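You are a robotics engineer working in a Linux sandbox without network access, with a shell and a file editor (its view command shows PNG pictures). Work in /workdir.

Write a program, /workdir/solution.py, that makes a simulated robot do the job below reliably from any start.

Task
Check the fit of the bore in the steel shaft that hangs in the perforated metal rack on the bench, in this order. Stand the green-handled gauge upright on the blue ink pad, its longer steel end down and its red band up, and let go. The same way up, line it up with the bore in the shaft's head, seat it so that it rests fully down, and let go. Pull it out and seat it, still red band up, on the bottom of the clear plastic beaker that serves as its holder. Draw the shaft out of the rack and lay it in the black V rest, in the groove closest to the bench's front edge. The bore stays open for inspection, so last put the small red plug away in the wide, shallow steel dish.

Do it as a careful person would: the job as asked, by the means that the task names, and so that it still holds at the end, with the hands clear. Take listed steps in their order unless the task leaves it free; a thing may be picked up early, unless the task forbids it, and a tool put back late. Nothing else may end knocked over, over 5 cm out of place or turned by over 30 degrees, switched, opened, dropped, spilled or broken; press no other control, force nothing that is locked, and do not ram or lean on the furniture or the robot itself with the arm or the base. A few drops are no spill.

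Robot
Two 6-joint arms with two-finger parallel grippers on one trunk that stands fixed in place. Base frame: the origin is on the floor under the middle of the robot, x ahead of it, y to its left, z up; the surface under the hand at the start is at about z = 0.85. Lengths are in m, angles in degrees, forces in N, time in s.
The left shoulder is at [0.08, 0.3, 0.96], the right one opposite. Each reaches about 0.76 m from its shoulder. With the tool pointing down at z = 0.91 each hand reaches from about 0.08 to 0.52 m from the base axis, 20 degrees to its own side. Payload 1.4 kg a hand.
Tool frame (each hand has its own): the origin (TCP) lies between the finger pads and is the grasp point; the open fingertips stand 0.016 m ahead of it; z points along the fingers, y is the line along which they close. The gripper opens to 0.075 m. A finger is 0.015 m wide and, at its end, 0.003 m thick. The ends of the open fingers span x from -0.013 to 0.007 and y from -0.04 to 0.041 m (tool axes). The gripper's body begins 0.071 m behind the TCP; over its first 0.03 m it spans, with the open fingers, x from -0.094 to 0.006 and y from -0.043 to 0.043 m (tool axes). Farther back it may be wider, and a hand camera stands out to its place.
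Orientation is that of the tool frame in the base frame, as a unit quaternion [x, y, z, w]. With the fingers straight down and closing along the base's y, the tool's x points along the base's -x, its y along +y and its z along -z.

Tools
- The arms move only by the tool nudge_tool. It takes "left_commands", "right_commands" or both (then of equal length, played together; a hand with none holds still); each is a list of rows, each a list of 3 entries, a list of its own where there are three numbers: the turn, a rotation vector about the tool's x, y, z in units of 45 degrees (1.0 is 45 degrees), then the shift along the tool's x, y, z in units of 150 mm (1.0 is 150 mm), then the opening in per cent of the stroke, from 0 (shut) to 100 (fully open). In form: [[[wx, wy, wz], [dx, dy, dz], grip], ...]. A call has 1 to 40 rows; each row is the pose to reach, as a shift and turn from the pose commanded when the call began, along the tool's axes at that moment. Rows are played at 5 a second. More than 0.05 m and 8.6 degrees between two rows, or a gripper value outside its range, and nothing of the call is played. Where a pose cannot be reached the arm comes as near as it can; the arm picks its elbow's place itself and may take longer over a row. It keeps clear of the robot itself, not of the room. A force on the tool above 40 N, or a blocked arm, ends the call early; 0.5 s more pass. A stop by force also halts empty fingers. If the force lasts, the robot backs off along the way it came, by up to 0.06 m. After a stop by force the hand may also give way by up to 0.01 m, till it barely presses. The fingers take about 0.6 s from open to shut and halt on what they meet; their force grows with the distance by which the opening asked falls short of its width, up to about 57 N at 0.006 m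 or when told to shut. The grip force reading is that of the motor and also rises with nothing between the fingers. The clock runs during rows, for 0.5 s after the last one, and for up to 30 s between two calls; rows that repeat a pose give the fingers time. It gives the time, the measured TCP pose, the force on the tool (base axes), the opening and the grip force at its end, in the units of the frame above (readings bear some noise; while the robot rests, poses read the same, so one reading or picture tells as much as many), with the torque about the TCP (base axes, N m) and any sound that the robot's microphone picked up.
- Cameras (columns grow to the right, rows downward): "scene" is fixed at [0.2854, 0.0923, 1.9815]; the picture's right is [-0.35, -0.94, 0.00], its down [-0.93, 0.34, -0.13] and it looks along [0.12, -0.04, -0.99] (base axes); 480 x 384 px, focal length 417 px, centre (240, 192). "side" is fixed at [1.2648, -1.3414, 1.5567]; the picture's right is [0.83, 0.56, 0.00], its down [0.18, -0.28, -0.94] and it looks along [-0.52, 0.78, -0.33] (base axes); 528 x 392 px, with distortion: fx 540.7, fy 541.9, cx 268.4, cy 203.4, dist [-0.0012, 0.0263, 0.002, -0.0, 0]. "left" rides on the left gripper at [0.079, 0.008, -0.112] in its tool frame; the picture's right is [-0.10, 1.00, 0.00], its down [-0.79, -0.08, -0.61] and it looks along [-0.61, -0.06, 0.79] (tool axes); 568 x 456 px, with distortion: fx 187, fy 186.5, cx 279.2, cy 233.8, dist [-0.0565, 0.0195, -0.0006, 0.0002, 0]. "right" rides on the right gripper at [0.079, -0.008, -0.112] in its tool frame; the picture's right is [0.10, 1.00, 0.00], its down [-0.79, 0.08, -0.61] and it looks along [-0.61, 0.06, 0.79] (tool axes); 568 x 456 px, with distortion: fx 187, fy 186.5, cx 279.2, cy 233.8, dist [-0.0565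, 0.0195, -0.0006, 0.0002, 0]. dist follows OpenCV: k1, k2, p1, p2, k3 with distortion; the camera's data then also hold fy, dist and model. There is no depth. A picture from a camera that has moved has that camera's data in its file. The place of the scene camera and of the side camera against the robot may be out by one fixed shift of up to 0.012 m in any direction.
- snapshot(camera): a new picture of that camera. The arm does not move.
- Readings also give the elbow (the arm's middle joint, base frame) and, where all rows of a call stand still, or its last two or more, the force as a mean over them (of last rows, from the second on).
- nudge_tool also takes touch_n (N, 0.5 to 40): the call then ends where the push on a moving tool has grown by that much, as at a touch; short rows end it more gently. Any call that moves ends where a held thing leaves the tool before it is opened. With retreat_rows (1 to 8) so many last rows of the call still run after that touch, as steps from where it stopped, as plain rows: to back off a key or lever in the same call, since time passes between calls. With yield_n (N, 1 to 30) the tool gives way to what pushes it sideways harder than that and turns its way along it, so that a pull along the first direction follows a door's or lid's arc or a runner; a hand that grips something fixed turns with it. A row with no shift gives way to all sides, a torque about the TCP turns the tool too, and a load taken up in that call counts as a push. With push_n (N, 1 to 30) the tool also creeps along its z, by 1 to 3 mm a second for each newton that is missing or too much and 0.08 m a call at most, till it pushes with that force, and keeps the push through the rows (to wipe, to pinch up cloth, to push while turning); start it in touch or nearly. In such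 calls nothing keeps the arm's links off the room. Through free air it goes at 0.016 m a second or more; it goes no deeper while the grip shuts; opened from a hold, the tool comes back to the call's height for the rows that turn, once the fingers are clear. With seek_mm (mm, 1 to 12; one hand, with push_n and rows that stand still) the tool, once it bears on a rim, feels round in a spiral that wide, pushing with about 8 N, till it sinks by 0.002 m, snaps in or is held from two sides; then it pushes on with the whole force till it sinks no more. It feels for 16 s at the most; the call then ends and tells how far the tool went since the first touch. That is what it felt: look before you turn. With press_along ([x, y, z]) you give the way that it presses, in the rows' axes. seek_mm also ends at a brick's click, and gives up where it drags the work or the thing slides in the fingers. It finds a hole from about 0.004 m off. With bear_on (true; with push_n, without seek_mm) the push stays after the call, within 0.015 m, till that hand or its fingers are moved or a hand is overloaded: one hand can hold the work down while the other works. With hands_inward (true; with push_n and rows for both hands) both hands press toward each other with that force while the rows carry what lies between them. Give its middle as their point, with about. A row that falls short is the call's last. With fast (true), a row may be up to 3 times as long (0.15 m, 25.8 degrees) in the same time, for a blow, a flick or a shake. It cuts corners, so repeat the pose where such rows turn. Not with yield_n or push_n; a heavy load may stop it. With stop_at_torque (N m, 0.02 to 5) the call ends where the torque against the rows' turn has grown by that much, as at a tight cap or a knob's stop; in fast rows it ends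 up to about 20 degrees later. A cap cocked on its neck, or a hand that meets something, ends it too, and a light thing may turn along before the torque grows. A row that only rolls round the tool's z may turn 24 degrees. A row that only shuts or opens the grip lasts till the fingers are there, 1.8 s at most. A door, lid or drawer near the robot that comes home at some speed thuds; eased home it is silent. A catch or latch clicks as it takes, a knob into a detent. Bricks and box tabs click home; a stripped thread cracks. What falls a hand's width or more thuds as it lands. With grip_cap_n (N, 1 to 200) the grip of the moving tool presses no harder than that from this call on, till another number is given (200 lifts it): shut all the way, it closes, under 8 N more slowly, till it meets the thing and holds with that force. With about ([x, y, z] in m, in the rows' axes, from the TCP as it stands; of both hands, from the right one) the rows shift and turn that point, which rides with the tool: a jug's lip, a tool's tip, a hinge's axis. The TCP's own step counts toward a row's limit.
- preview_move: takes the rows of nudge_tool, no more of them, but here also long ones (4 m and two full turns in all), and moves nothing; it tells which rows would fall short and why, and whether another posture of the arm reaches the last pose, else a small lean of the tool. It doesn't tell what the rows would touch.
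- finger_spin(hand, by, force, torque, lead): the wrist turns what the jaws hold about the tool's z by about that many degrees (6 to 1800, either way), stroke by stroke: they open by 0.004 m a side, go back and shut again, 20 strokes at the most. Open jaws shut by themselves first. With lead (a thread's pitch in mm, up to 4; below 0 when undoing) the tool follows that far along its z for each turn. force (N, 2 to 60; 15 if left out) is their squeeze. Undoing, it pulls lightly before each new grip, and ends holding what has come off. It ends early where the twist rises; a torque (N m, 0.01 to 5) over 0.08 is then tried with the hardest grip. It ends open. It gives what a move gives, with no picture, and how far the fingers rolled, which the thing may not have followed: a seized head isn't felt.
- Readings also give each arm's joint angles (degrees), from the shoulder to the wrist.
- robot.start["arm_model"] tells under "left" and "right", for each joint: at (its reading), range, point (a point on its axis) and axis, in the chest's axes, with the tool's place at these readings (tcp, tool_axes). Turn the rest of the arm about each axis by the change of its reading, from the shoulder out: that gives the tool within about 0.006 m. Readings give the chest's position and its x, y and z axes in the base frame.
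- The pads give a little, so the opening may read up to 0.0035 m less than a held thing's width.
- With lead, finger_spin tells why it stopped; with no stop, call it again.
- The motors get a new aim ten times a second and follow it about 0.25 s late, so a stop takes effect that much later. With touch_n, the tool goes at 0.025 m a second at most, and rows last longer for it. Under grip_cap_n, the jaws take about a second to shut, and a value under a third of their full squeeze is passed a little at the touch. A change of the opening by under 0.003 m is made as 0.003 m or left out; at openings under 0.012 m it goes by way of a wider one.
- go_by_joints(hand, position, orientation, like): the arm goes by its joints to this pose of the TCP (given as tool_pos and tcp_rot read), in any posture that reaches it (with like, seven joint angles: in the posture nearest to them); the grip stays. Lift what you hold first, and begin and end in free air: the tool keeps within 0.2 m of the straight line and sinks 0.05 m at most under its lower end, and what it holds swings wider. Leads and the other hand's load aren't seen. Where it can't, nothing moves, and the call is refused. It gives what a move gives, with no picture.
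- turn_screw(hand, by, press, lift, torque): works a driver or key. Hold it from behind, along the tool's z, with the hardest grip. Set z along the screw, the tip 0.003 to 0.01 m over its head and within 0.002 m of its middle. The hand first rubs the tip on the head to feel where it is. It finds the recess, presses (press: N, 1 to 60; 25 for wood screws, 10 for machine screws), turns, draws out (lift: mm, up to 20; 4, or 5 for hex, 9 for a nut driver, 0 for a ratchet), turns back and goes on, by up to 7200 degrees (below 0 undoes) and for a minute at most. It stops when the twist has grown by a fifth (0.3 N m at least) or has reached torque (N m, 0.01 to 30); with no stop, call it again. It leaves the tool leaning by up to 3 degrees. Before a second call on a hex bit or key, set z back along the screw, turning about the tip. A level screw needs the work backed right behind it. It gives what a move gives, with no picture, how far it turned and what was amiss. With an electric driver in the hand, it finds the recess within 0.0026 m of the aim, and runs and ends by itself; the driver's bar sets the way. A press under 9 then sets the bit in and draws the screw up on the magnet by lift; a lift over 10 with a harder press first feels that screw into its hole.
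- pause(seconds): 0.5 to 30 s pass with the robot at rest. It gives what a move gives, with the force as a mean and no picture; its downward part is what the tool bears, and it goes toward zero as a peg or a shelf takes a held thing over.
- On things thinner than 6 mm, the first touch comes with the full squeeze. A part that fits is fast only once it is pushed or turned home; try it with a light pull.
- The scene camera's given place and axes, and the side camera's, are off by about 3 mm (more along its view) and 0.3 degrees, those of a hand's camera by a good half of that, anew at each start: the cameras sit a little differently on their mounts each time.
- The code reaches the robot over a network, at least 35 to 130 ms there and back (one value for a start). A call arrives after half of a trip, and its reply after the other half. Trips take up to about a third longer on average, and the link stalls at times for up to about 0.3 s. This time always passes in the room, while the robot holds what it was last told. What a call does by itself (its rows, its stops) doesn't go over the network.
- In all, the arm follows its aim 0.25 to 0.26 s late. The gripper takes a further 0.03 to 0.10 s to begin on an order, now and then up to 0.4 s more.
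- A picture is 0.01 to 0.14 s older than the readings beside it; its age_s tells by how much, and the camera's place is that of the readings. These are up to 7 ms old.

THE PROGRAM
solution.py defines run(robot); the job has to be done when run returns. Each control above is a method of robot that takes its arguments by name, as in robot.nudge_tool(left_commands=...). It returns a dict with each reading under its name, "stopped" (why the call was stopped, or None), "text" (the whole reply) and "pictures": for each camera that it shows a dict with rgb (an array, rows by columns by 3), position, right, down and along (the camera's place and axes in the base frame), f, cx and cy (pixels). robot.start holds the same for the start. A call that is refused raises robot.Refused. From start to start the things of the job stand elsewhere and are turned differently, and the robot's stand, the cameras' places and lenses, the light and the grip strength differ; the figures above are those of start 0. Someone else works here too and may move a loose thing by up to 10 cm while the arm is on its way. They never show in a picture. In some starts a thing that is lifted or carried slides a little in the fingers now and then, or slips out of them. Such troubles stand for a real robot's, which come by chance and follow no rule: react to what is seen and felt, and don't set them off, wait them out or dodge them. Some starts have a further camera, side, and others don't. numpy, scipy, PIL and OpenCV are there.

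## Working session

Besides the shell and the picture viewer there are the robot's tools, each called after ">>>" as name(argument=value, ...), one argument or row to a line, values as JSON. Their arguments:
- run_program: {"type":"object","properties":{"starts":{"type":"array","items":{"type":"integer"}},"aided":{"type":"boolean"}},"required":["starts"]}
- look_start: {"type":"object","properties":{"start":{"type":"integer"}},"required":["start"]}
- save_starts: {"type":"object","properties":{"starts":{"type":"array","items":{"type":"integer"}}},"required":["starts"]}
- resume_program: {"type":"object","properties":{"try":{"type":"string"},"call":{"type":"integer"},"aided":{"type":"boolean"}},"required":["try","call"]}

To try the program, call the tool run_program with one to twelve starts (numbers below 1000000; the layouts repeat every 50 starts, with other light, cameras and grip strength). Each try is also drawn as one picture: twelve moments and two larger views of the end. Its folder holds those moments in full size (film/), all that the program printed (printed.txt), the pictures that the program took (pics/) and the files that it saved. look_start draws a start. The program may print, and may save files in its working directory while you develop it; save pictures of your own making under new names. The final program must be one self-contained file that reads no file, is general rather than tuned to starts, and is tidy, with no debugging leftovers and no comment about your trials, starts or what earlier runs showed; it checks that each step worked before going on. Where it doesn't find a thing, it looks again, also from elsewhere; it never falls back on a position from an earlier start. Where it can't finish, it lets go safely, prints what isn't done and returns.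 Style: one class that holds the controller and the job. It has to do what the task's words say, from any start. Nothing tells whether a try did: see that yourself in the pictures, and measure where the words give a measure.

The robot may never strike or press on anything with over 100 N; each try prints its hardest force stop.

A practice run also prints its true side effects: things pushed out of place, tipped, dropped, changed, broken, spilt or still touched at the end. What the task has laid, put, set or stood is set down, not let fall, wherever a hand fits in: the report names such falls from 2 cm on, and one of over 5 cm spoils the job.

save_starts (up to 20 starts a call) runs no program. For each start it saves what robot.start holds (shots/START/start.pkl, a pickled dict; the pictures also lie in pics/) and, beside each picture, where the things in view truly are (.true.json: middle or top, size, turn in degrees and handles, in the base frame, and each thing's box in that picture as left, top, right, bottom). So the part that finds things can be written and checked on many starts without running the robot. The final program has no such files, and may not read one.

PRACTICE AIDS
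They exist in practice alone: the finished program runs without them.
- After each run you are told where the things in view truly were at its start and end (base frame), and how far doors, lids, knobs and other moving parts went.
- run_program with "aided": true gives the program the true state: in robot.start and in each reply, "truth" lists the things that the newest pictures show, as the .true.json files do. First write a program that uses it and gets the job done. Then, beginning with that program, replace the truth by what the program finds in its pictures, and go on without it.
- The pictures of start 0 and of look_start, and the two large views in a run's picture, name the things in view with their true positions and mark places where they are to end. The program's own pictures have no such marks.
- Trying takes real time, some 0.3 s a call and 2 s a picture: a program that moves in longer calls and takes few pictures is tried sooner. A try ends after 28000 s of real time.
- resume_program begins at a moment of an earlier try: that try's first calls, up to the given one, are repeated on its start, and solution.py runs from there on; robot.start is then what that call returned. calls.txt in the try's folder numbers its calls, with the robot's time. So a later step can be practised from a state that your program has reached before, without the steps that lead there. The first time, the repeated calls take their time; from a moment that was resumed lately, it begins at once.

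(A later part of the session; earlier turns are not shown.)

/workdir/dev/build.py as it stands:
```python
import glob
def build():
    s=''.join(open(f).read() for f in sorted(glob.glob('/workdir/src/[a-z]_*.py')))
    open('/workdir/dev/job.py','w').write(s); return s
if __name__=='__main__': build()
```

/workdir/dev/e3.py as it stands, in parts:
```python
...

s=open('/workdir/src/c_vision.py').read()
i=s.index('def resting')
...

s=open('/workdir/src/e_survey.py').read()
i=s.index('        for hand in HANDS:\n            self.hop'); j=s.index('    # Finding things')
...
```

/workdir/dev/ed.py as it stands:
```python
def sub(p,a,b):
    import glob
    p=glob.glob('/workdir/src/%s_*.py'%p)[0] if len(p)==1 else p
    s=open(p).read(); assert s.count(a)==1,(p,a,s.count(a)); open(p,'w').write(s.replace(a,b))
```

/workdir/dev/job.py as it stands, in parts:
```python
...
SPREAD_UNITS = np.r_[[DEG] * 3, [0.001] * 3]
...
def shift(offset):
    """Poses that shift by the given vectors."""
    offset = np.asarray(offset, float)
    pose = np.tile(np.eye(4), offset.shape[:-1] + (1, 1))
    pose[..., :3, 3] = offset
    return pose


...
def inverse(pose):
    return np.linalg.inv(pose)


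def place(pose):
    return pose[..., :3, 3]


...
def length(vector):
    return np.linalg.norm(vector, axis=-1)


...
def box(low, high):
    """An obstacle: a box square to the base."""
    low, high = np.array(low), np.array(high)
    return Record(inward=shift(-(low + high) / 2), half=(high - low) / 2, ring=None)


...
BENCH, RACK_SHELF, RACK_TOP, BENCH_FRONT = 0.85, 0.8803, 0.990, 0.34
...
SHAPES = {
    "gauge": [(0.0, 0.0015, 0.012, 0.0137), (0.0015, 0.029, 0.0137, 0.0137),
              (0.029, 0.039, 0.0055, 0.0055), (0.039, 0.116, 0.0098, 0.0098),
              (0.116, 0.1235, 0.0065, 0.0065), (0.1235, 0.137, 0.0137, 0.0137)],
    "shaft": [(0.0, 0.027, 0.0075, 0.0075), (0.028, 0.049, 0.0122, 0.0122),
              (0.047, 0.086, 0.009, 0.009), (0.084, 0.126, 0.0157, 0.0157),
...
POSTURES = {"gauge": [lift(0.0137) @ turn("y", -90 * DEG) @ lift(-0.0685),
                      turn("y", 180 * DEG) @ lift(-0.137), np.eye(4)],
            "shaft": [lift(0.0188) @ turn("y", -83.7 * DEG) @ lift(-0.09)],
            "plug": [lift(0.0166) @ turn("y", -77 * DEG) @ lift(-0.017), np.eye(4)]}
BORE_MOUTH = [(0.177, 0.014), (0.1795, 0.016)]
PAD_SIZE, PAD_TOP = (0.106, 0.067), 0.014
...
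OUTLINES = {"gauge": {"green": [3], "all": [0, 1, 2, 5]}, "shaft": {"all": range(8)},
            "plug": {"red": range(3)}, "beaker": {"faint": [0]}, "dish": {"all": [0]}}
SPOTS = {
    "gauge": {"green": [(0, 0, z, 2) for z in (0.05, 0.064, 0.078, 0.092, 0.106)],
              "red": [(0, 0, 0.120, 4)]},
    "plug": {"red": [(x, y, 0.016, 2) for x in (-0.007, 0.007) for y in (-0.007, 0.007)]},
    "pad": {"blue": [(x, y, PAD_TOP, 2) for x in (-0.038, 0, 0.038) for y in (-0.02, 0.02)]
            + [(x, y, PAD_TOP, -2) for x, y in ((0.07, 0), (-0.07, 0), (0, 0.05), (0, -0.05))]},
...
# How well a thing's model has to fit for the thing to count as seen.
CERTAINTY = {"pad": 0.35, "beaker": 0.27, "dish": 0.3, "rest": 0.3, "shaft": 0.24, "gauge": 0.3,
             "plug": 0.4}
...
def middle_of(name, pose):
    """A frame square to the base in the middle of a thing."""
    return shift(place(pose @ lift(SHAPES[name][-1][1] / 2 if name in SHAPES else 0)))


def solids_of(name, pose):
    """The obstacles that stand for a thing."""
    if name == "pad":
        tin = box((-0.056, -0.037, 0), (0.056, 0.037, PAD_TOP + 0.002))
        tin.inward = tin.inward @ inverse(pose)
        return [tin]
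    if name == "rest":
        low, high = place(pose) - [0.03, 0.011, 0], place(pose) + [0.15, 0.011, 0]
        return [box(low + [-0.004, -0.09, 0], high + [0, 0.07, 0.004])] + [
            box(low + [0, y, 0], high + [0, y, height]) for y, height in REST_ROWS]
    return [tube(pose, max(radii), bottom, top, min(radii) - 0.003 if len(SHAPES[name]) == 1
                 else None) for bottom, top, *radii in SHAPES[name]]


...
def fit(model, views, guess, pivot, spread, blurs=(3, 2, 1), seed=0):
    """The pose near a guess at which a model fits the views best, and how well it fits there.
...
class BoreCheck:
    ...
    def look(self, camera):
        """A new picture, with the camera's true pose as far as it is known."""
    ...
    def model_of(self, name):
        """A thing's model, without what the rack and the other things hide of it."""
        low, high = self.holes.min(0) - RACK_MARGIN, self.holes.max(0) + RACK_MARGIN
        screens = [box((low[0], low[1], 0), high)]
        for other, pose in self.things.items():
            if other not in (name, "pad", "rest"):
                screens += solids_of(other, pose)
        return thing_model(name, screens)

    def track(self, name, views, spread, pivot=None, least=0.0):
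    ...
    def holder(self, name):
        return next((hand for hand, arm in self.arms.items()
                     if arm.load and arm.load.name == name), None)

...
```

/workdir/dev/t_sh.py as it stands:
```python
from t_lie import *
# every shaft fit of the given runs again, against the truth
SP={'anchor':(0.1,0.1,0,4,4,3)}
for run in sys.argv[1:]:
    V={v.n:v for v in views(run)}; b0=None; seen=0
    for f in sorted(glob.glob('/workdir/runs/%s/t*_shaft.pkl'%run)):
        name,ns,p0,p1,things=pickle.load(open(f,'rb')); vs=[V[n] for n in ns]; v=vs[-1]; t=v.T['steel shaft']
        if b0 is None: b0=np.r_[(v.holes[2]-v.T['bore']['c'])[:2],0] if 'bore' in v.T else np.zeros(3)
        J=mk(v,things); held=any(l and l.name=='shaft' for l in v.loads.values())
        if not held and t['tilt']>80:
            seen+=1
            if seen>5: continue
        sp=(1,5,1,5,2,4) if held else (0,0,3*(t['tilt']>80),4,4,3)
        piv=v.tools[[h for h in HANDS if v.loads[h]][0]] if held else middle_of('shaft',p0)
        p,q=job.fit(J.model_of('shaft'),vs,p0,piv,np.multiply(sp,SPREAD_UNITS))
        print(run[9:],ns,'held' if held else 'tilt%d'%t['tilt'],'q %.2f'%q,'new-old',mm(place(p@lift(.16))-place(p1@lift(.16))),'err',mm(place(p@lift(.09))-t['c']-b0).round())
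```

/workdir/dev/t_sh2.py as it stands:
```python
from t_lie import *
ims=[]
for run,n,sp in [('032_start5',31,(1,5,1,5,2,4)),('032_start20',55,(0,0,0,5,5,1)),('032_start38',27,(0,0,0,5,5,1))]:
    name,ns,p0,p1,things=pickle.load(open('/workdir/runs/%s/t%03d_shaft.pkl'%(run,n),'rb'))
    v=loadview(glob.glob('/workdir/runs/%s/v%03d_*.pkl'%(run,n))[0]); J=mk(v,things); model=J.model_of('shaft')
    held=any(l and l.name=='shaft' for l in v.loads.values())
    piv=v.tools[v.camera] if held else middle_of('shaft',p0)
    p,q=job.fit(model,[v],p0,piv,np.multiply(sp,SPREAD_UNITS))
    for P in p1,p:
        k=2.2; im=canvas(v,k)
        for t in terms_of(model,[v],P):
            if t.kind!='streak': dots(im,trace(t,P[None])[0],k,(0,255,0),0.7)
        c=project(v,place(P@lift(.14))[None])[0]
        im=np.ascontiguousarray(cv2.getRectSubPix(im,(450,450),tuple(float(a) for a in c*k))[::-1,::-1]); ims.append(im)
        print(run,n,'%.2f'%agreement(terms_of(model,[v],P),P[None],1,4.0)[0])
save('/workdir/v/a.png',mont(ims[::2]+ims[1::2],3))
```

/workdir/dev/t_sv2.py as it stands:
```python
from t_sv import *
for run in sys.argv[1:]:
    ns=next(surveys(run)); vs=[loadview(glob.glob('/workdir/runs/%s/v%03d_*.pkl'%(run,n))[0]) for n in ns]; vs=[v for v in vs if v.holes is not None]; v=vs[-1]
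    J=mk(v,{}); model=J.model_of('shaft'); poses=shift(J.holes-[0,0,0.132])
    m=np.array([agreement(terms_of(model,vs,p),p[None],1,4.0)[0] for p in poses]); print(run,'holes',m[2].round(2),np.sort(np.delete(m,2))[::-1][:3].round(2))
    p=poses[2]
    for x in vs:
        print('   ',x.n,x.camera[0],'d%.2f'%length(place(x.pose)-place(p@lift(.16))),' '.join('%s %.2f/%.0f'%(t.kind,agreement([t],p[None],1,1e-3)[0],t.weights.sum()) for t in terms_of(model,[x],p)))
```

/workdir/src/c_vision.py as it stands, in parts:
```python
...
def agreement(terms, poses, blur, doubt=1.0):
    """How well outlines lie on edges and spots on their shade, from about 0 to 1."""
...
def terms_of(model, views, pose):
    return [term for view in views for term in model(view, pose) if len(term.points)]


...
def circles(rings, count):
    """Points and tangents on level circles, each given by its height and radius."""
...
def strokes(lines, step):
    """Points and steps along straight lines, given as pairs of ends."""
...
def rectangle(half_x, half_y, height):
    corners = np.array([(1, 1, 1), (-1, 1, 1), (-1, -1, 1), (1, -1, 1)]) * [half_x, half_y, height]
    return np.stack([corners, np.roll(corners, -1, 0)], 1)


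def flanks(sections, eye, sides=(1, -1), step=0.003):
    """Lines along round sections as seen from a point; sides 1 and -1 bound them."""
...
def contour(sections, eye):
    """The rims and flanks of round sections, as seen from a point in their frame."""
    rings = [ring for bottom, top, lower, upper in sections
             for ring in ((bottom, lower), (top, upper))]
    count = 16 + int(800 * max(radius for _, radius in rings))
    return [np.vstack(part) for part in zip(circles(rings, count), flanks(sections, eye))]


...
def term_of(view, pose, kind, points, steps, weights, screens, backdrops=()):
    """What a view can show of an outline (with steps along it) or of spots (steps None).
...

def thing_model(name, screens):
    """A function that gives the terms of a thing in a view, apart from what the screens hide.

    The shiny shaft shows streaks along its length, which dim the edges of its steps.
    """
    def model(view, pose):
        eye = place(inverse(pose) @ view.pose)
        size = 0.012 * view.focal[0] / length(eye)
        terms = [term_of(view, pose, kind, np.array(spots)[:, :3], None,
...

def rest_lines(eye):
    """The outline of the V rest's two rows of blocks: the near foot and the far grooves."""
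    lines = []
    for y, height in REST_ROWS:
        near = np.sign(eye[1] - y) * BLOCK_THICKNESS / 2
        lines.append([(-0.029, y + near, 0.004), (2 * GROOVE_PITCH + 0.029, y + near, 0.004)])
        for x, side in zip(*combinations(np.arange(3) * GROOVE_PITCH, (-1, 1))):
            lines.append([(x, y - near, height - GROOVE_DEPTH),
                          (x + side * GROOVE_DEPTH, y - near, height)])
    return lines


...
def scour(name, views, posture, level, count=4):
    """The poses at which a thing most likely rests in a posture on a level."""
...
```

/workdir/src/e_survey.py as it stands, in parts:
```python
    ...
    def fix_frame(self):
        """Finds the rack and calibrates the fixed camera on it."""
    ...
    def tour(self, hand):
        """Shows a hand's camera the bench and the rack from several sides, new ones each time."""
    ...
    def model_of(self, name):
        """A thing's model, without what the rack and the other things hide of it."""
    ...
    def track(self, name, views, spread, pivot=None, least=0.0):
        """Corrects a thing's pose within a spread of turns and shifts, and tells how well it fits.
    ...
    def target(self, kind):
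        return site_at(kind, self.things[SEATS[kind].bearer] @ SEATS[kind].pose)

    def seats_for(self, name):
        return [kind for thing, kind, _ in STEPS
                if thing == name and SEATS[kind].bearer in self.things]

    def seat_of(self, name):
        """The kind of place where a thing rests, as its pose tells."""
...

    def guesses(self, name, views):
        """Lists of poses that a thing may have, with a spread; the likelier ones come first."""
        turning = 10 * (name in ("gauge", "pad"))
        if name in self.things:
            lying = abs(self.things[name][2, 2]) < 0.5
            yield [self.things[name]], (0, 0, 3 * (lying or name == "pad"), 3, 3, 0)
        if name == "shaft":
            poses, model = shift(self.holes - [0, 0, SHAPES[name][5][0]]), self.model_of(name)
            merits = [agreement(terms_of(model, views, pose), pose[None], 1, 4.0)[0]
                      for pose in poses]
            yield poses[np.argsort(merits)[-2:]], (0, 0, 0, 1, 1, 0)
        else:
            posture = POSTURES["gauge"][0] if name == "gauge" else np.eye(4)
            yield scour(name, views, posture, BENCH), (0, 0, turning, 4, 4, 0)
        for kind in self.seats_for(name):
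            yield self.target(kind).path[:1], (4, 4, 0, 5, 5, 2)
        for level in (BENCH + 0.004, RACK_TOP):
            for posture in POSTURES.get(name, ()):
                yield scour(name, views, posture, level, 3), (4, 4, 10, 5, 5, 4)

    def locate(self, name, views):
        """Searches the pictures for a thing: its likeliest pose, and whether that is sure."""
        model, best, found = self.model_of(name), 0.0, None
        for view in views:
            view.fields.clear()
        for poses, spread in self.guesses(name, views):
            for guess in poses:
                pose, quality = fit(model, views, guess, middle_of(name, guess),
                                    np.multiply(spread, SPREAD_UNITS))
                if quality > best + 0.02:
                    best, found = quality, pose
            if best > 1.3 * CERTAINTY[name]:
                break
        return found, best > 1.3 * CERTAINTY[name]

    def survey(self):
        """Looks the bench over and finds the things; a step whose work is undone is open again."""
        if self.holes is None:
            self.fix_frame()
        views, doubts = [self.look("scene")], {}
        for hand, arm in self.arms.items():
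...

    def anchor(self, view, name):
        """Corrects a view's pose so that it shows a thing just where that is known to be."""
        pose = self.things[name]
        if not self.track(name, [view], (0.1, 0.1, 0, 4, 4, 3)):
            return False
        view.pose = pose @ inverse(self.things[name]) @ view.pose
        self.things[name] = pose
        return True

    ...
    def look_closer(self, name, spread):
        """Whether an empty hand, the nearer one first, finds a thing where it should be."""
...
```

```bash
cd /workdir/dev; export OMP_NUM_THREADS=1; python - <<'E'
from ed import sub
sub('c','flanks(SHAPES[name], eye, np.linspace(-0.56, 0.56, 5), 0.005)','flanks(SHAPES[name][:4], eye, np.linspace(-0.56, 0.56, 5), 0.005)')
E
python build.py; python t_sh.py 032_start38 032_start5 032_start7 032_start20 | sed 's/  */ /g; s/new-old//' | awk '{printf "%s%s", $0, (NR%2? " || " : "\n")}'; python t_sv2.py 032_start12 032_start47 032_start38 | grep holes
```

```text
38 [16] tilt0 q 0.39  [0. 0. 0.] err [5. 0. 5.] || 38 [17] tilt0 q 0.45  [ 0.1 0.4 -0.1] err [-5. 1. 2.]
38 [18] tilt0 q 0.47  [-1.9 -0.4 0.8] err [-0. -3. -0.] || 38 [27] tilt0 q 0.44  [ 2.4 -1.4 2.1] err [-2. -0. 3.]
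38 [28] held q 0.38  [0.4 0. 0.1] err [-1. 2. 2.] || 38 [29, 30] held q 0.37  [-0.3 0.2 1.2] err [-2. -4. 1.]
38 [31, 32] held q 0.34  [ 0.5 -0.4 0.2] err [-3. -7. 0.] || 38 [33, 34] tilt90 q 0.32  [-0.2 0.2 0.7] err [-6. -3. -2.]
38 [35] tilt90 q 0.30  [ 4.5 -0.8 1.3] err [-3. -0. -1.] || 38 [36] tilt90 q 0.35  [ 0.6 -0.4 0.4] err [ 1. -6. 1.]
38 [45] tilt90 q 0.29  [ 7.9 -2.4 -0.8] err [-3. -0. -1.] || 38 [46] tilt90 q 0.35  [ 0.7 -0.8 -0.3] err [ 1. -5. 0.]
5 [20] tilt0 q 0.00  [0. 0. 0.] err [2. 0. 0.] || 5 [21] tilt0 q 0.48  [ 0.1 -0.2 -0.1] err [7. 2. 5.]
5 [22] tilt0 q 0.41  [-0.1 -0. 0.2] err [ 6. -4. 1.] || 5 [30] tilt0 q 0.47  [-0.9 0.6 2.1] err [2. 4. 2.]
5 [31] held q 0.33  [ 3.5 6.3 -1.3] err [ 4. 5. -1.] || 5 [32, 33] held q 0.33  [1.1 0.2 3.2] err [-2. -0. -1.]
5 [34, 35] tilt90 q 0.36  [0.3 0.2 0.9] err [-4. -1. 0.] || 5 [36] tilt90 q 0.34  [ 0.8 -1.5 4.3] err [-5. -2. -1.]
5 [37] tilt90 q 0.23  [10.2 -3.6 9.7] err [ 1. -4. 6.] || 5 [45] tilt90 q 0.32  [ 0.3 -0.4 -1. ] err [-4. 1. -1.]
5 [46] tilt90 q 0.26  [-2.2 2.5 4.1] err [ 0. -3. 5.] || 7 [15] tilt0 q 0.42  [ 0.1 0.1 -0.1] err [1. 0. 3.]
7 [16] tilt0 q 0.45  [-0.1 0.1 0. ] err [-2. -1. 2.] || 7 [17] tilt0 q 0.41  [-2.4 -0.3 0.2] err [0. 0. 1.]
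7 [29] tilt0 q 0.46  [ 2.3 -1.2 2. ] err [0. 2. 3.] || 7 [30] held q 0.39  [0.5 0.7 0.1] err [-2. -1. 1.]
7 [31, 32] held q 0.43  [ 0.8 -0. 1.5] err [-2. -3. 4.] || 7 [33, 34] tilt90 q 0.41  [-0.4 -0.1 -0.2] err [-4. -3. -0.]
7 [48] tilt90 q 0.41  [ 0.3 -0.3 -0.9] err [-3. -0. -1.] || 20 [37] tilt0 q 0.40  [-0. 0. 0.] err [9. 3. 3.]
20 [38] tilt0 q 0.39  [-0.2 -3.8 0.7] err [ 1. -1. 0.] || 20 [39] tilt0 q 0.39  [-1.9 -0.8 0.5] err [2. 2. 2.]
20 [44] tilt0 q 0.44  [-0. 0. -0.] err [ 2. -2. 4.] || 20 [45] tilt0 q 0.44  [ 0.3 1.2 -0.4] err [ 1. -1. 2.]
20 [46] tilt0 q 0.41  [-1. -0.5 -0.1] err [0. 1. 1.] || 20 [55] tilt0 q 0.29  [ 9.4 12. 1.9] err [4. 6. 4.]
20 [56] held q 0.35  [-0.8 -0.6 -0.1] err [-1. -3. -3.] || 20 [57, 58] held q 0.37  [ 0.2 -0.6 2.5] err [1. 2. 2.]
20 [59, 60] tilt90 q 0.40  [ 0.2 0.2 -0.1] err [-2. 3. 1.] || 20 [74] tilt90 q 0.36  [-0.2 0. 0.4] err [-2. 1. 1.]
032_start12 holes 0.28 [0.14 0.14 0.1 ]
032_start47 holes 0.26 [0.12 0.1  0.09]
032_start38 holes 0.3 [0.18 0.16 0.15]
```

```bash
cd /workdir/dev; export OMP_NUM_THREADS=1; python - <<'E'
from ed import sub
import re
p='/workdir/src/c_vision.py'; s=open(p).read()
a=s.index('def thing_model'); b=s.index('def rest_lines')
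s=s[:a]+'''def thing_terms(name, view, pose, screens):
    """What a view shows of a thing, apart from what the screens hide.

    The shiny shaft shows streaks along its length, which dim the edges of its steps.
    """
    eye = place(inverse(pose) @ view.pose)
    size = 0.012 * view.focal[0] / length(eye)
    terms = [term_of(view, pose, kind, np.array(spots)[:, :3], None,
                     np.array(spots)[:, 3] * size / 4, screens)
             for kind, spots in SPOTS.get(name, {}).items()]
    if name == "pad":
        outline = strokes(rectangle(PAD_SIZE[0] / 2, PAD_SIZE[1] / 2, PAD_TOP), 0.005)
        return terms + [term_of(view, pose, "blue", *outline, 1, screens)]
    if name == "rest":
        return terms + [term_of(view, pose, "dark", *strokes(rest_lines(eye), 0.006), 1, screens)]
    own = solids_of(name, pose) if len(SHAPES[name]) > 1 else []
    for kind, chosen in OUTLINES[name].items():
        backdrops = [own[index] for index in chosen] if kind in ("red", "green") else []
        points, steps = contour([SHAPES[name][index] for index in chosen], eye)
        dim = (name == "shaft") * (steps[:, 2] == 0) * (np.abs(points[:, 2] - 0.088) < 0.087)
        terms.append(term_of(view, pose, kind, points, steps, 1 - 0.75 * dim, screens + own,
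                             backdrops))
    if name == "shaft":
        streaks = flanks(SHAPES[name][:4], eye, np.linspace(-0.56, 0.56, 5), 0.005)
        terms.append(term_of(view, pose, "streak", *streaks, 0.5, screens + own))
        points, steps = circles(BORE_MOUTH, 32)
        shown = ((points[:, :2] @ eye[:2] > 0) == (np.arange(64) >= 32)) & (eye[2] > points[:, 2])
        terms.append(term_of(view, pose, "dark", points[shown], steps[shown], 1.5, screens))
    return terms


'''+s[b:]
open(p,'w').write(s)
sub('e','''        screens = [box((low[0], low[1], 0), high)]
        for other, pose in self.things.items():
            if other not in (name, "pad", "rest"):
                screens += solids_of(other, pose)
        return thing_model(name, screens)
''','''        screens = [box((*low[:2], 0), (*high[:2], RACK_SHELF))]
        for other, pose in self.things.items():
            if other not in (name, "pad", "rest"):
                screens += solids_of(other, pose)

        def model(view, pose):
            underside = RACK_TOP - 0.007 if view.pose[2, 3] < RACK_TOP else RACK_SHELF
            return thing_terms(name, view, pose, screens + [box((*low[:2], underside), high)])
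        return model
''')
E
python build.py; sed -i "s/('032_start5',31,(1,5,1,5,2,4))/('032_start7',29,(0,0,0,5,5,1))/" t_sh2.py; python t_sh2.py; python t_sh.py 032_start38 032_start5 032_start7 032_start20 | sed 's/  */ /g; s/new-old//' | grep "38 .27\|5 .30\|7 .29\|20 .55\|5 .20"
```

```text
032_start7 29 0.34
032_start7 29 0.37
032_start20 55 0.07
032_start20 55 0.31
032_start38 27 0.36
032_start38 27 0.40
38 [27] tilt0 q 0.40  [ 1.6 -0.8 1.4] err [-3. 0. 2.]
5 [20] tilt0 q 0.00  [0. 0. 0.] err [2. 0. 0.]
5 [30] tilt0 q 0.35  [-1.2 -4.3 -0.7] err [ 1. -1. -0.]
7 [29] tilt0 q 0.37  [ 1.1 -0.7 1. ] err [-1. 2. 2.]
20 [55] tilt0 q 0.37  [5.5 9.1 1. ] err [0. 3. 3.]
```

View /workdir/v/a.png

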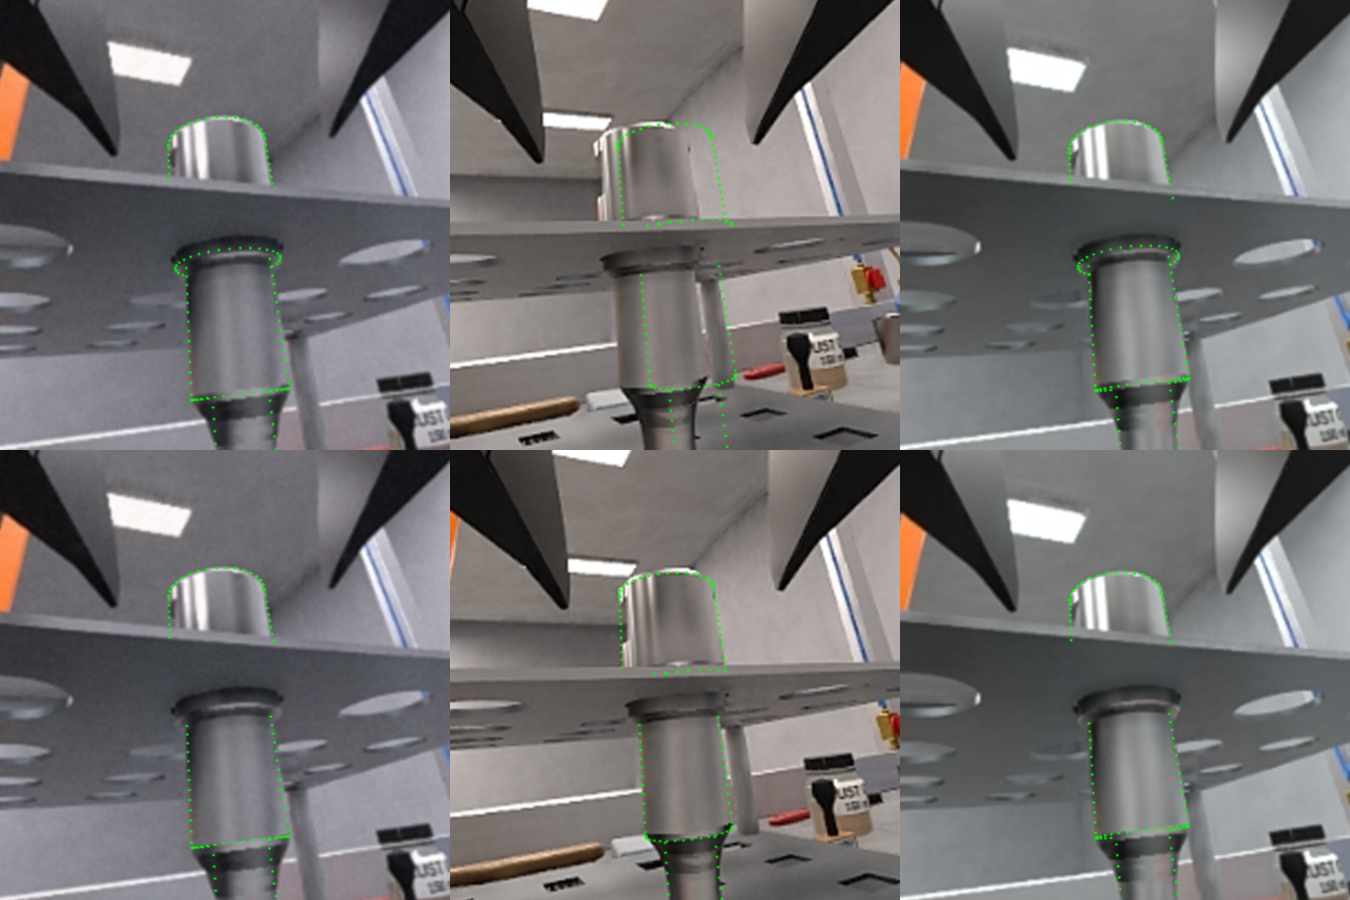

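```bash
cd /workdir/dev; export OMP_NUM_THREADS=1; python - <<'E'
from ed import sub
p='/workdir/src/e_survey.py'; s=open(p).read()
a=s.index('    def guesses'); b=s.index('    def anchor')
s=s[:a]+'''    def guesses(self, name, views):
        """Lists of poses that a thing may have, each with a spread and whether it is likely."""
        if name in self.things:
            yield [self.things[name]], resting_spread(name, self.things[name]), True
        if name == "shaft":
            poses, model = shift(self.holes - [0, 0, SHAPES[name][5][0]]), self.model_of(name)
            merits = [agreement(terms_of(model, views, pose), pose[None], 1, 4.0)[0]
                      for pose in poses]
            yield poses[np.argsort(merits)[-2:]], (0, 0, 0, 1, 1, 0), True
            if self.seats.get(name, "rack") == "rack":
                return
        else:
            posture = POSTURES["gauge"][0] if name == "gauge" else np.eye(4)
            turning = 10 * (name in ("gauge", "pad"))
            yield scour(name, views, posture, BENCH), (0, 0, turning, 4, 4, 0), True
        for kind in self.seats_for(name):
            yield self.target(kind).path[:1], (4, 4, 0, 5, 5, 2), True
        for level, posture in itertools.product((BENCH + 0.004, RACK_TOP), POSTURES.get(name, ())):
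            yield scour(name, views, posture, level, 3), (4, 4, 10, 5, 5, 4), False

    def locate(self, name, views):
        """Searches the pictures for a thing: its likeliest pose, and whether that is sure."""
        model, best, found = self.model_of(name), 0.0, None
        for view in views:
            view.fields.clear()
        for poses, spread, likely in self.guesses(name, views):
            for guess in poses:
                pose, quality = fit(model, views, guess, middle_of(name, guess),
                                    np.multiply(spread, SPREAD_UNITS))
                if quality > best + 0.02:
                    best, found = quality, pose
            if likely and best > 1.3 * CERTAINTY[name]:
                return found, True
        return found, False

    def survey(self):
        """Looks the bench over and finds the things; a step whose work is undone is open again."""
        if self.holes is None:
            self.fix_frame()
        views, doubts = [self.look("scene")], {}
        for hand, arm in self.arms.items():
            if not arm.load:
                views += self.tour(hand)
        loose = [name for name in CERTAINTY if not self.holder(name)]
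        for name in loose:
            pose, sure = self.locate(name, views)
            if sure:
                self.things[name] = pose
            else:
                doubts[name] = [guess for guess in (self.things.get(name), pose)
                                if guess is not None]
        self.unseen = {name for name in doubts if not self.find_among(name, doubts[name])}
        for name in set(loose) - self.unseen:
            if self.seat_of(name) != self.seats.get(name):
                self.done.discard(self.seats.get(name))
                self.seats[name] = self.seat_of(name)

    def find_among(self, name, poses):
        """Whether a closer look finds a thing at one of some poses; else the first one stands."""
        for pose in poses:
            self.things[name] = pose
            if self.look_closer(name, resting_spread(name, pose)):
                return True
            self.things[name] = poses[0]
        return False

'''+s[b:]
open(p,'w').write(s)
sub('e','self.track(name, [view], (0.1, 0.1, 0, 4, 4, 3))','self.track(name, [view], (0.1, 0.1, 0, 4, 4, 3), least=0.27)')
sub('b','"shaft": 0.24','"shaft": 0.19')
sub('b','''def solids_of(name, pose):''','''def resting_spread(name, pose):
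    """How far a resting thing may be off its known pose, in degrees and millimetres."""
    lying = abs(pose[2, 2]) < 0.5
    return 0, 0, 3 * (lying or name == "pad"), 4, 4, 1 * lying


def solids_of(name, pose):''')
E
python build.py; python t_sv.py 032_start38 032_start5 032_start7 032_start20 032_start12 032_start47 031_start0 031_start3; python t_lie.py 032_start38 032_start5 032_start7 032_start20 | awk '{printf "%s%s:%s ", ($2=="POS"?"+":"-"), $4, $6}'
```

```text
start38 0 8 pa 0.59/0.36 be 0.46/0.23 di 0.44/0.29 re 0.46/0.39 sh 0.30/0.19 ga 0.43/0.34 pl 0.68/0.00 18s
start38 1 8 pa 0.60/0.00 be 0.45/0.00 di 0.44/0.00 re 0.42/0.00 sh 0.33/0.00 ga 0.42/0.00 pl 0.70/0.00 3s
start38 2 7 pa 0.61/0.00 be 0.45/0.00 di 0.47/0.00 re 0.41/0.00 sh 0.28/0.00 ga 0.41/0.00 pl 0.60/0.00 3s
start5 0 7 pa 0.58/0.26 be 0.42/0.24 di 0.50/0.35 re 0.50/0.43 sh 0.33/0.17 ga 0.46/0.31 pl 0.66/0.24 15s
start5 1 5 pa 0.59/0.00 be 0.47/0.00 di 0.47/0.00 re 0.46/0.00 sh 0.31/0.00 ga 0.47/0.34 pl 0.66/0.00 5s
start5 2 7 pa 0.62/0.00 be 0.40/0.00 di 0.50/0.00 re 0.41/0.00 sh 0.25/0.17? ga 0.41/0.00 pl 0.69/0.00 9s
start7 0 8 pa 0.63/0.31 be 0.47/0.16 di 0.46/0.32 re 0.51/0.39 sh 0.31/0.12 ga 0.48/0.16 pl 0.73/0.00 19s
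start7 1 8 pa 0.67/0.00 be 0.41/0.00 di 0.44/0.00 re 0.47/0.00 sh 0.28/0.00 ga 0.43/0.00 pl 0.61/0.00 4s
start20 0 8 pa 0.56/0.33 be 0.43/0.21 di 0.41/0.33 re 0.52/0.44 sh 0.34/0.11 ga 0.47/0.37 pl 0.64/0.00 17s
start20 1 8 pa 0.63/0.00 be 0.45/0.00 di 0.39/0.00? re 0.56/0.00 sh 0.36/0.00 ga 0.44/0.31 pl 0.70/0.00 9s
start20 2 7 pa 0.64/0.00 be 0.43/0.00 di 0.43/0.00 re 0.55/0.00 sh 0.33/0.00 ga 0.44/0.00 pl 0.72/0.00 4s
start12 0 7 pa 0.66/0.33 be 0.48/0.22 di 0.56/0.33 re 0.48/0.40 sh 0.28/0.14 ga 0.44/0.33 pl 0.71/0.00 16s
start12 1 7 pa 0.55/0.00 be 0.43/0.00 di 0.53/0.00 re 0.51/0.00 sh 0.27/0.00 ga 0.40/0.26? pl 0.71/0.00 18s
start12 2 8 pa 0.65/0.00 be 0.43/0.00 di 0.46/0.00 re 0.43/0.00 sh 0.29/0.00 ga 0.47/0.00 pl 0.75/0.00 4s
start47 0 8 pa 0.56/0.38 be 0.44/0.21 di 0.44/0.33 re 0.52/0.45 sh 0.26/0.12 ga 0.40/0.32? pl 0.59/0.00 29s
start0 0 8 pa 0.66/0.30 be 0.44/0.13 di 0.50/0.24 re 0.56/0.41 sh 0.33/0.12 ga 0.47/0.31 pl 0.68/0.00 16s
start0 1 8 pa 0.65/0.00 be 0.42/0.00 di 0.49/0.00 re 0.51/0.00 sh 0.30/0.00 ga 0.39/0.24? pl 0.65/0.00 16s
start0 2 8 pa 0.50/0.00 be 0.40/0.00 di 0.48/0.00 re 0.50/0.00 sh 0.33/0.00 ga 0.39/0.08 pl 0.65/0.00 6s
start3 0 7 pa 0.48/0.28 be 0.40/0.16 di 0.50/0.25 re 0.54/0.47 sh 0.33/0.15 ga 0.43/0.29 pl 0.70/0.12 14s
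start3 1 8 pa 0.54/0.00 be 0.36/0.00 di 0.51/0.00 re 0.51/0.00 sh 0.29/0.00 ga 0.42/0.00 pl 0.62/0.00 3s
start3 2 7 pa 0.55/0.00 be 0.35/0.19? di 0.52/0.00 re 0.51/0.00 sh 0.31/0.00 ga 0.40/0.12 pl 0.63/0.00 7s
386 MB
+r:0.35 +s:0.25 +r:0.30 +l:0.35 +s:0.28 +l:0.29 +r:0.13 +l:0.35 +s:0.28 -s:-0.02 -l:0.17 -r:0.03 -r:0.03 -r:0.04 -s:-0.03 -s:0.01 +r:0.41 +s:0.24 +r:0.34 +l:0.18 +s:0.30 +l:0.15 +l:0.12 +r:0.35 +s:0.30 -s:0.01 -l:0.12 -r:0.27 -r:0.00 -r:0.09 -s:0.02 -l:0.02 -s:0.02 -l:0.09 +r:0.41 +s:0.36 +l:0.18 +s:0.31 +l:0.27 +s:0.31 +l:0.09 +r:0.42 +r:0.33 -s:-0.03 -r:0.03 -r:0.06 -r:0.09 -s:-0.05 -s:-0.03 -l:-0.01 +r:0.41 +s:0.27 +l:0.32 +s:0.24 +s:0.23 +l:0.31 +l:0.27 +r:0.26 +r:0.34 -s:-0.10 -r:0.11 -r:0.04 -r:0.08 -s:-0.11 -l:-0.08 -l:-0.05 -s:-0.11 -l:-0.10 
```

```bash
cd /workdir; grep -n "^Setback\|> set_down\|> take\|PLAN" runs/032_start20/log.txt | cut -c1-150; n=$(grep -n "doesn't go down" runs/032_start20/log.txt | head -1 | cut -d: -f1); sed -n "$((n-75)),$((n-35))p" runs/032_start20/log.txt | sed 's/  */ /g; s/\[ /[/g; s/ \]/]/g; s/ dq \[[^]]*\]//' | cut -c1-150
```

```text
51:PLAN gauge pad c4.5 r:bench g 76 l 160 p 70 q5  14 q6  41 | r:pad g 76 l 160 p 20 q5 -69 q6  82 2.5s
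52:  > take gauge
66:PLAN gauge pad c1.7 r:pad g 74 l 160 p 20 q5 -69 q6  81 0.8s
69:Setback: a move ended early: stopped in row 15 (right hand): the held thing left the tool; the commanded pose is now the measured one.
122:PLAN gauge pad c9.3 l:bench g 62 l 150 p 60 q5  -0 q6  -2 | l:air g 62 l 150 p 30 q5  59 q6-103 | r:air g128 l  40 p 40 q5 -16 q6 -14 | r:pad g128
123:  > take gauge
135:Setback: a move ended early: stopped (left hand): the held thing left the tool; the commanded pose is now the measured one.
178:PLAN gauge pad c9.3 l:bench g 62 l 150 p 60 q5   0 q6  -2 | l:air g 62 l 150 p 30 q5  59 q6-103 | r:air g128 l  40 p 40 q5 -16 q6 -14 | r:pad g128
179:  > take gauge
194:PLAN gauge pad c5.8 l:air g 61 l 150 p 30 q5  59 q6-103 | r:air g128 l  40 p 40 q5 -16 q6 -14 | r:pad g128 l  40 p 40 q5   3 q6   2 1.6s
210:PLAN gauge pad c0.4 r:pad g126 l  40 p 40 q5  -3 q6  -4 0.9s
227:  > set_down gauge
238:PLAN gauge bore c6.1 r:pad g126 l  30 p 30 q5 -12 q6  -7 | r:air g126 l  30 p 30 q5  -7 q6  -4 | l:air g 67 l -10 p-10 q5  32 q6 -10 | l:bore g 67
239:  > take gauge
252:PLAN gauge bore c5.1 r:air g127 l  30 p 30 q5  -9 q6  -6 | l:air g 67 l -10 p-10 q5  27 q6  -9 | l:bore g 67 l -10 p-10 q5 -28 q6   1 1.4s
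267:PLAN gauge bore c0.6 l:bore g 66 l -10 p-10 q5 -27 q6   1 1.3s
286:  > set_down gauge
336:Setback: the gauge doesn't go down.
368:PLAN gauge bore c0.6 l:bore g 66 l -10 p-10 q5 -17 q6  -1 0.6s
390:  > set_down gauge
417:PLAN gauge beaker c1.8 l:bore g128 l   0 p  0 q5   2 q6  -4 | l:beaker g128 l   0 p  0 q5  51 q6  -4 1.3s
418:  > take gauge
442:PLAN gauge beaker c0.7 l:beaker g128 l   0 p  0 q5  51 q6  -4 0.7s
458:  > set_down gauge
475:PLAN shaft rest c8.3 l:rack g161 l  10 p 10 q5   2 q6  -3 | l:air g161 l  10 p 10 q5  36 q6   4 | r:air g 93 l   0 p -0 q5 -38 q6   0 | r:rest g 9
476:  > take shaft
500:PLAN shaft rest c6.7 l:air g161 l  10 p 10 q5  49 q6   9 | r:air g 93 l -10 p-10 q5 -10 q6   2 | r:rest g 93 l -10 p 59 q5  13 q6  94 0.7s
529:PLAN shaft rest c1.9 r:rest g 90 l -10 p 59 q5  12 q6  94 0.6s
568:  > set_down shaft
579:PLAN plug dish c1.8 l:bench g 20 l  58 p 58 q5  -1 q6  -4 | l:dish g 20 l  58 p 58 q5  -0 q6  -2 2.1s
580:  > take plug
596:PLAN plug dish c0.6 l:dish g 21 l  58 p 58 q5   0 q6  -2 1.0s
606:  > set_down plug
 #160 t369.2 l n5 at [416.6 -100.2 1077.9] miss [-0.6 0.2 -0.1] gap 18.2 w2.6 T[417 -100 1078]/1
 #160 t369.2 r n5 at [422.6 -96.9 1135.9] miss [0.1 0.8 -2.1] gap 26.6 w0.0 T[417 -100 1078]/1
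 #161 t370.6 r n3 at [422.6 -96.9 1136.] miss [0.1 0.8 -2.] gap 67.2 w0.0 
 #162 t372.6 r n7 at [385.4 -126.5 1166.] miss [0.9 -0.1 0.5] gap 67.2 w0.0 
 #163 t377.0 r n19 at [280.4 -559.8 1148.5] miss [0.4 0.2 -1.5] gap 67.2 w0.0 
 #164 t377.9 l n2 at [416.9 -100.3 1077.9] miss [-0.3 0.1 -0.1] gap 17.9 w2.6 T[417 -101 1078]/1
PLAN gauge bore c0.6 l:bore g 66 l -10 p-10 q5 -27 q6 1 1.3s
 > line_up gauge
 #165 t383.8 l n19 at [650.2 80.3 1131.9] miss [-1. 0.2 -5.] gap 17.9 w2.6 T[652 78 1134]/1
 #166 t384.8 l n2 at [651.1 80.5 1135.2] miss [-0.1 0.4 -1.7] gap 17.9 w2.6 T[653 78 1137]/1
 #167 look 37 left
 #168 t392.7 r n36 at [613. -53.7 1083.] miss [-0.7 -0.6 -3.3] gap 67.2 w0.0 
 #169 t393.5 r n1 at [612.8 -53.3 1083.2] miss [-1. -0.2 -3.1] gap 67.2 w0.0 
 #170 look 38 right
 #171 t402.2 r n40 at [538.3 -32.8 1086.7] miss [0.3 1. -2.7] gap 67.2 w0.0 
 #172 t402.9 r n1 at [538.2 -32.8 1086.7] miss [0.2 1. -2.7] gap 67.2 w0.0 
 #173 look 39 right
 #174 t408.4 r n24 at [278. -560.4 1149.6] miss [-2. -0.4 -0.4] gap 67.2 w0.0 
 track shaft [37] True q 0.41 moved [7.7 4.1 3.] [-0.05 0.01] err [8.7 2.8 3.] tilt 0.1 true 0
 track shaft [38] True q 0.38 moved [0.5 4.5 -0.3] [-0. 0.] err [1.5 3.1 -0.3] tilt 0.0 true 0
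 track shaft [39] True q 0.41 moved [2.9 3.7 1.1] [-0.01 0.] err [3.9 2.3 1.1] tilt 0.0 true 0
 track gauge [37, 38, 39] True q 0.41 moved [1.1 -3.1 -0.4] [0. -0.] err [-1.4 -1.7 0.2] tilt 0.2 true 1
 no better 0.43
 no better 0.43
 #175 t410.9 l n2 at [650.6 83.8 1120.6] miss [0.5 0.6 -0.7] gap 17.9 w2.6 T[653 82 1122]/1
 > set_down gauge
 #176 t413.1 l n8 at [647. 85.2 1110.7] miss [0.6 0.5 -0.4] gap 17.9 w2.6 T[649 84 1113]/7
 #177 t415.0 l n7 at [646.7 85.2 1104.2] miss [0.4 0.6 1.1] gap 17.9 w2.6 T[649 84 1107]/8
 #178 t417.0 l n7 at [646.2 85.3 1103.6] miss [0.3 0.6 1.] gap 17.9 w1.4 T[648 84 1107]/8
 #179 t418.9 l n7 at [641.6 86.3 1104.2] miss [1.8 -0.8 2.1] gap 17.9 w1.4 T[644 86 1106]/8
 #180 t420.9 l n7 at [649.5 83.5 1104.5] miss [1.2 -0.4 2.7] gap 17.9 w1.4 T[652 82 1106]/2
 #181 t421.7 l n0 at [650.2 83.7 1104.1] miss [0. 0.5 3.7] gap 17.9 w1.6 T[652 82 1106]/1
 #182 t422.4 l n0 at [650.1 83.2 1103.7] miss [-0.2 0.1 3.9] gap 17.9 w1.3 T[653 82 1106]/1
 #183 t423.2 l n0 at [650. 83.6 1103.3] miss [0. 0.6 4.2] gap 17.9 w1.0 T[652 83 1106]/2
 #184 t424.0 l n0 at [649.7 83.4 1103.1] miss [0.1 0.2 4.] gap 17.9 w0.7 T[652 83 1107]/2
 #185 t424.8 l n0 at [649.5 83.5 1103.4] miss [-0.2 -0.1 4.9] gap 17.9 w0.4 T[652 83 1107]/2
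 #186 t425.6 l n0 at [650.8 84.6 1103.] miss [0.3 0.8 3.9] gap 17.9 w0.1 T[653 83 1107]/2
 #187 t426.3 l n0 at [651.3 83.2 1102.7] miss [-0.1 -0.2 4.3] gap 17.9 w-0.2 T[654 83 1107]/1
 #188 t427.1 l n0 at [651.2 83.2 1102.4] miss [-0.1 0.6 4.] gap 17.9 w-0.5 T[654 83 1106]/1
 #189 t427.9 l n0 at [650.2 82. 1102.5] miss [0.2 -0.2 4.7] gap 17.9 w-0.8 T[653 82 1106]/2
 #190 t428.7 l n0 at [648. 81.4 1101.9] miss [-0.5 -1.3 3.5] gap 17.9 w-1.1 T[651 83 1106]/3
```

```bash
cd /workdir; sed -n "368,402p" runs/032_start20/log.txt | grep -v " r n\|look" | sed 's/  */ /g; s/\[ /[/g; s/ \]/]/g; s/ dq \[[^]]*\]//' | cut -c1-150; grep "locate shaft" runs/032_start20/log.txt | head -3; grep "sight" runs/032_start20/log.txt | sed 's/  */ /g; s/\[ /[/g; s/ \]/]/g' | sed -n '1,4p;15,18p' | cut -c1-200; cd dev; python tshow.py 3 032_start20/39:gauge 032_start20/37:shaft,38:shaft,39:shaft
```

```text
PLAN gauge bore c0.6 l:bore g 66 l -10 p-10 q5 -17 q6 -1 0.6s
 > line_up gauge
 #243 t500.1 l n32 at [649.9 84.5 1132.5] miss [0.4 -0.5 -4.8] gap 17.9 w2.6 T[653 85 1132]/0
 #244 t501.1 l n2 at [649.8 84.8 1134.4] miss [0.3 -0.2 -2.9] gap 17.9 w2.6 T[653 84 1133]/0
 track shaft [44] True q 0.45 moved [2. -2.2 4.1] [-0.09 -0.08] err [1.7 -1.8 4.1] tilt 0.1 true 0
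 track shaft [45] True q 0.43 moved [0.9 -2.8 2.] [0.01 0.] err [0.7 -2.5 2.] tilt 0.0 true 0
 track shaft [46] True q 0.41 moved [1.3 1.4 1.4] [-0.01 0.01] err [1.1 1.7 1.4] tilt 0.0 true 0
 track gauge [44, 45, 46] True q 0.37 moved [2.3 3.8 -5.2] [0. 0.] err [-0.6 0.4 -1.8] tilt 0.2 true 1
 no better 0.40
 no better 0.40
 #253 t527.6 l n2 at [646.6 82.2 1127.8] miss [-0.5 1.2 0.9] gap 17.9 w2.6 T[650 83 1127]/1
 #254 t528.6 l n2 at [646.7 82. 1126.7] miss [-0.4 1. -0.2] gap 17.9 w2.6 T[650 82 1126]/1
 #255 t529.5 l n2 at [646.2 80.2 1127.8] miss [-0.9 -0.8 0.9] gap 17.9 w2.6 T[649 81 1127]/1
 #256 t530.5 l n2 at [647.5 80.8 1126.2] miss [0.4 -0.2 -0.7] gap 17.9 w2.6 T[650 79 1125]/1
 > set_down gauge
 #257 t532.9 l n9 at [643.6 81.7 1116.6] miss [0.9 -1. 0.] gap 17.9 w2.6 T[646 81 1116]/7
 #258 t533.8 l n2 at [642.5 82.4 1116.5] miss [-0.2 -0.2 -0.1] gap 17.9 w2.6 T[645 82 1116]/8
 #259 t535.8 l n7 at [642.9 82.2 1107.2] miss [0.2 -0.5 -1.4] gap 17.9 w2.6 T[646 82 1107]/8
 #260 t537.7 l n7 at [642.6 82.6 1105.3] miss [0.3 -0.2 -2.8] gap 17.9 w1.4 T[645 82 1106]/8
 #261 t539.7 l n7 at [637.6 83.4 1103.9] miss [1.4 -1.7 -3.7] gap 17.9 w1.4 T[641 84 1103]/8
 #262 t541.7 l n7 at [645.6 80.5 1101.] miss [0.4 -1.3 -6.4] gap 17.9 w1.4 T[648 80 1100]/1
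 #263 t542.5 l n0 at [647.3 81. 1091.1] miss [0.2 -0.1 -5.8] gap 17.9 w1.6 T[650 80 1091]/1
 #264 t543.2 l n0 at [647.7 81.8 1084.3] miss [0.6 0.8 -2.2] gap 17.9 w1.6 T[650 80 1084]/0
 #265 t544.0 l n0 at [646.6 81.1 1083.5] miss [-0.5 0.1 3.5] gap 17.9 w1.6 T[649 80 1084]/1
 #266 t544.8 l n0 at [646.7 82. 1083.5] miss [-0.5 1.1 4.2] gap 17.9 w1.3 T[649 80 1084]/1
 #267 t545.6 l n0 at [646.4 81.5 1083.4] miss [-0.5 0.7 4.1] gap 17.9 w1.0 T[649 80 1084]/1
 #268 t546.3 l n0 at [645.9 81.9 1083.1] miss [-0.5 0.8 3.8] gap 17.9 w0.7 T[648 81 1084]/1
 locate shaft True [650.  80. 858.] err [ 0.4 -0.8  0. ] tilt 0.0 true 0 rack q [0.35 0.15] n 2 3s
 locate shaft True [650.  81. 858.] err [ 0.4 -0.5  0. ] tilt 0.0 true 0 rack q [0.37] n 1 1s
 locate shaft True [651.  80. 858.] err [ 1.  -1.4  0. ] tilt 0.0 true 0 rack q [0.34] n 1 1s
 sight True change [-1.67 -3.97 2.83] [5.6 2.2 -2.3] resid [-0.02 -0.01 0.] [-0. 0. -0.] err [0.01 0.3 -0.18 -0.84 0.63 2.88] [-6.2 0.6 0.2] [-0.01 -0.01 0.] [-0. 0. -0.1]
 sight True change [0.82 -0.93 0.51] [2.5 -2.5 -0.1] resid [0.04 -0.26 0.05] [0.1 -0.5 -0.3] err [0.52 0.19 -0.02 0.01 1.22 3.82] [-3. -2.5 0.1] [-0.11 -0.05 -0.01] [-0.9 -0.5 -0.4]
 sight True change [0.08 -0.15 0.54] [-1.1 1.1 -0.4] resid [0.04 -0.05 0.32] [-0.5 0.3 -0.1] err [0.34 0.34 -0.13 0.04 1.02 3.9] [-3.8 -1.6 0.4] [-0.13 -0.05 -0.01] [-1.1 -0.1 -0.1]
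 sight True change [-0.24 0.07 -0.1] [-1.4 0.5 2.8] resid [-0.09 0.03 -0.03] [-0.1 0.6 1.4] err [0.47 0.06 -0.12 0.35 1.2 3.95] [-2.4 -3.2 -1.7] [-0.16 -0.01 0.02] [-0.8 0.7 0.1]
 sight True change [0.06 0.08 -0.16] [0.4 0.2 0.2] resid [0.05 0.07 -0.14] [0.3 0.1 0.1] err [0.47 -0.01 -0.15 0.48 1.16 3.94] [-1.7 -3.4 -2.2] [-0.24 -0.01 0.03] [-1. 0.8 -0.3]
 sight True change [-0.05 0.13 0.22] [-0.6 0.7 -0.7] resid [-0.03 0.11 0.19] [-0.5 0.5 -0.5] err [0.43 -0. -0.19 0.51 1.12 3.93] [-1.7 -3.3 -2.4] [-0.25 0. 0.03] [-0.9 0.9 -0.3]
 sight True change [0.05 0.02 -0.06] [-0.4 1.6 0.7] resid [0.05 0.01 -0.05] [-0.3 1.3 0.6] err [0.45 0.03 -0.32 0.62 1.13 3.94] [-1.6 -3.5 -2.7] [-0.26 0. 0.03] [-1. 1. -0.4]
 sight True change [-0.1 -0.18 -0.07] [0.8 0.2 -0.8] resid [-0.08 -0.15 -0.06] [0.6 0.2 -0.6] err [-0.64 0.33 0.08 -0.28 -0.69 -0.35] [-2.1 2.8 0.7] [0.01 -0.12 -0.11] [0.4 1.4 0.9]
```

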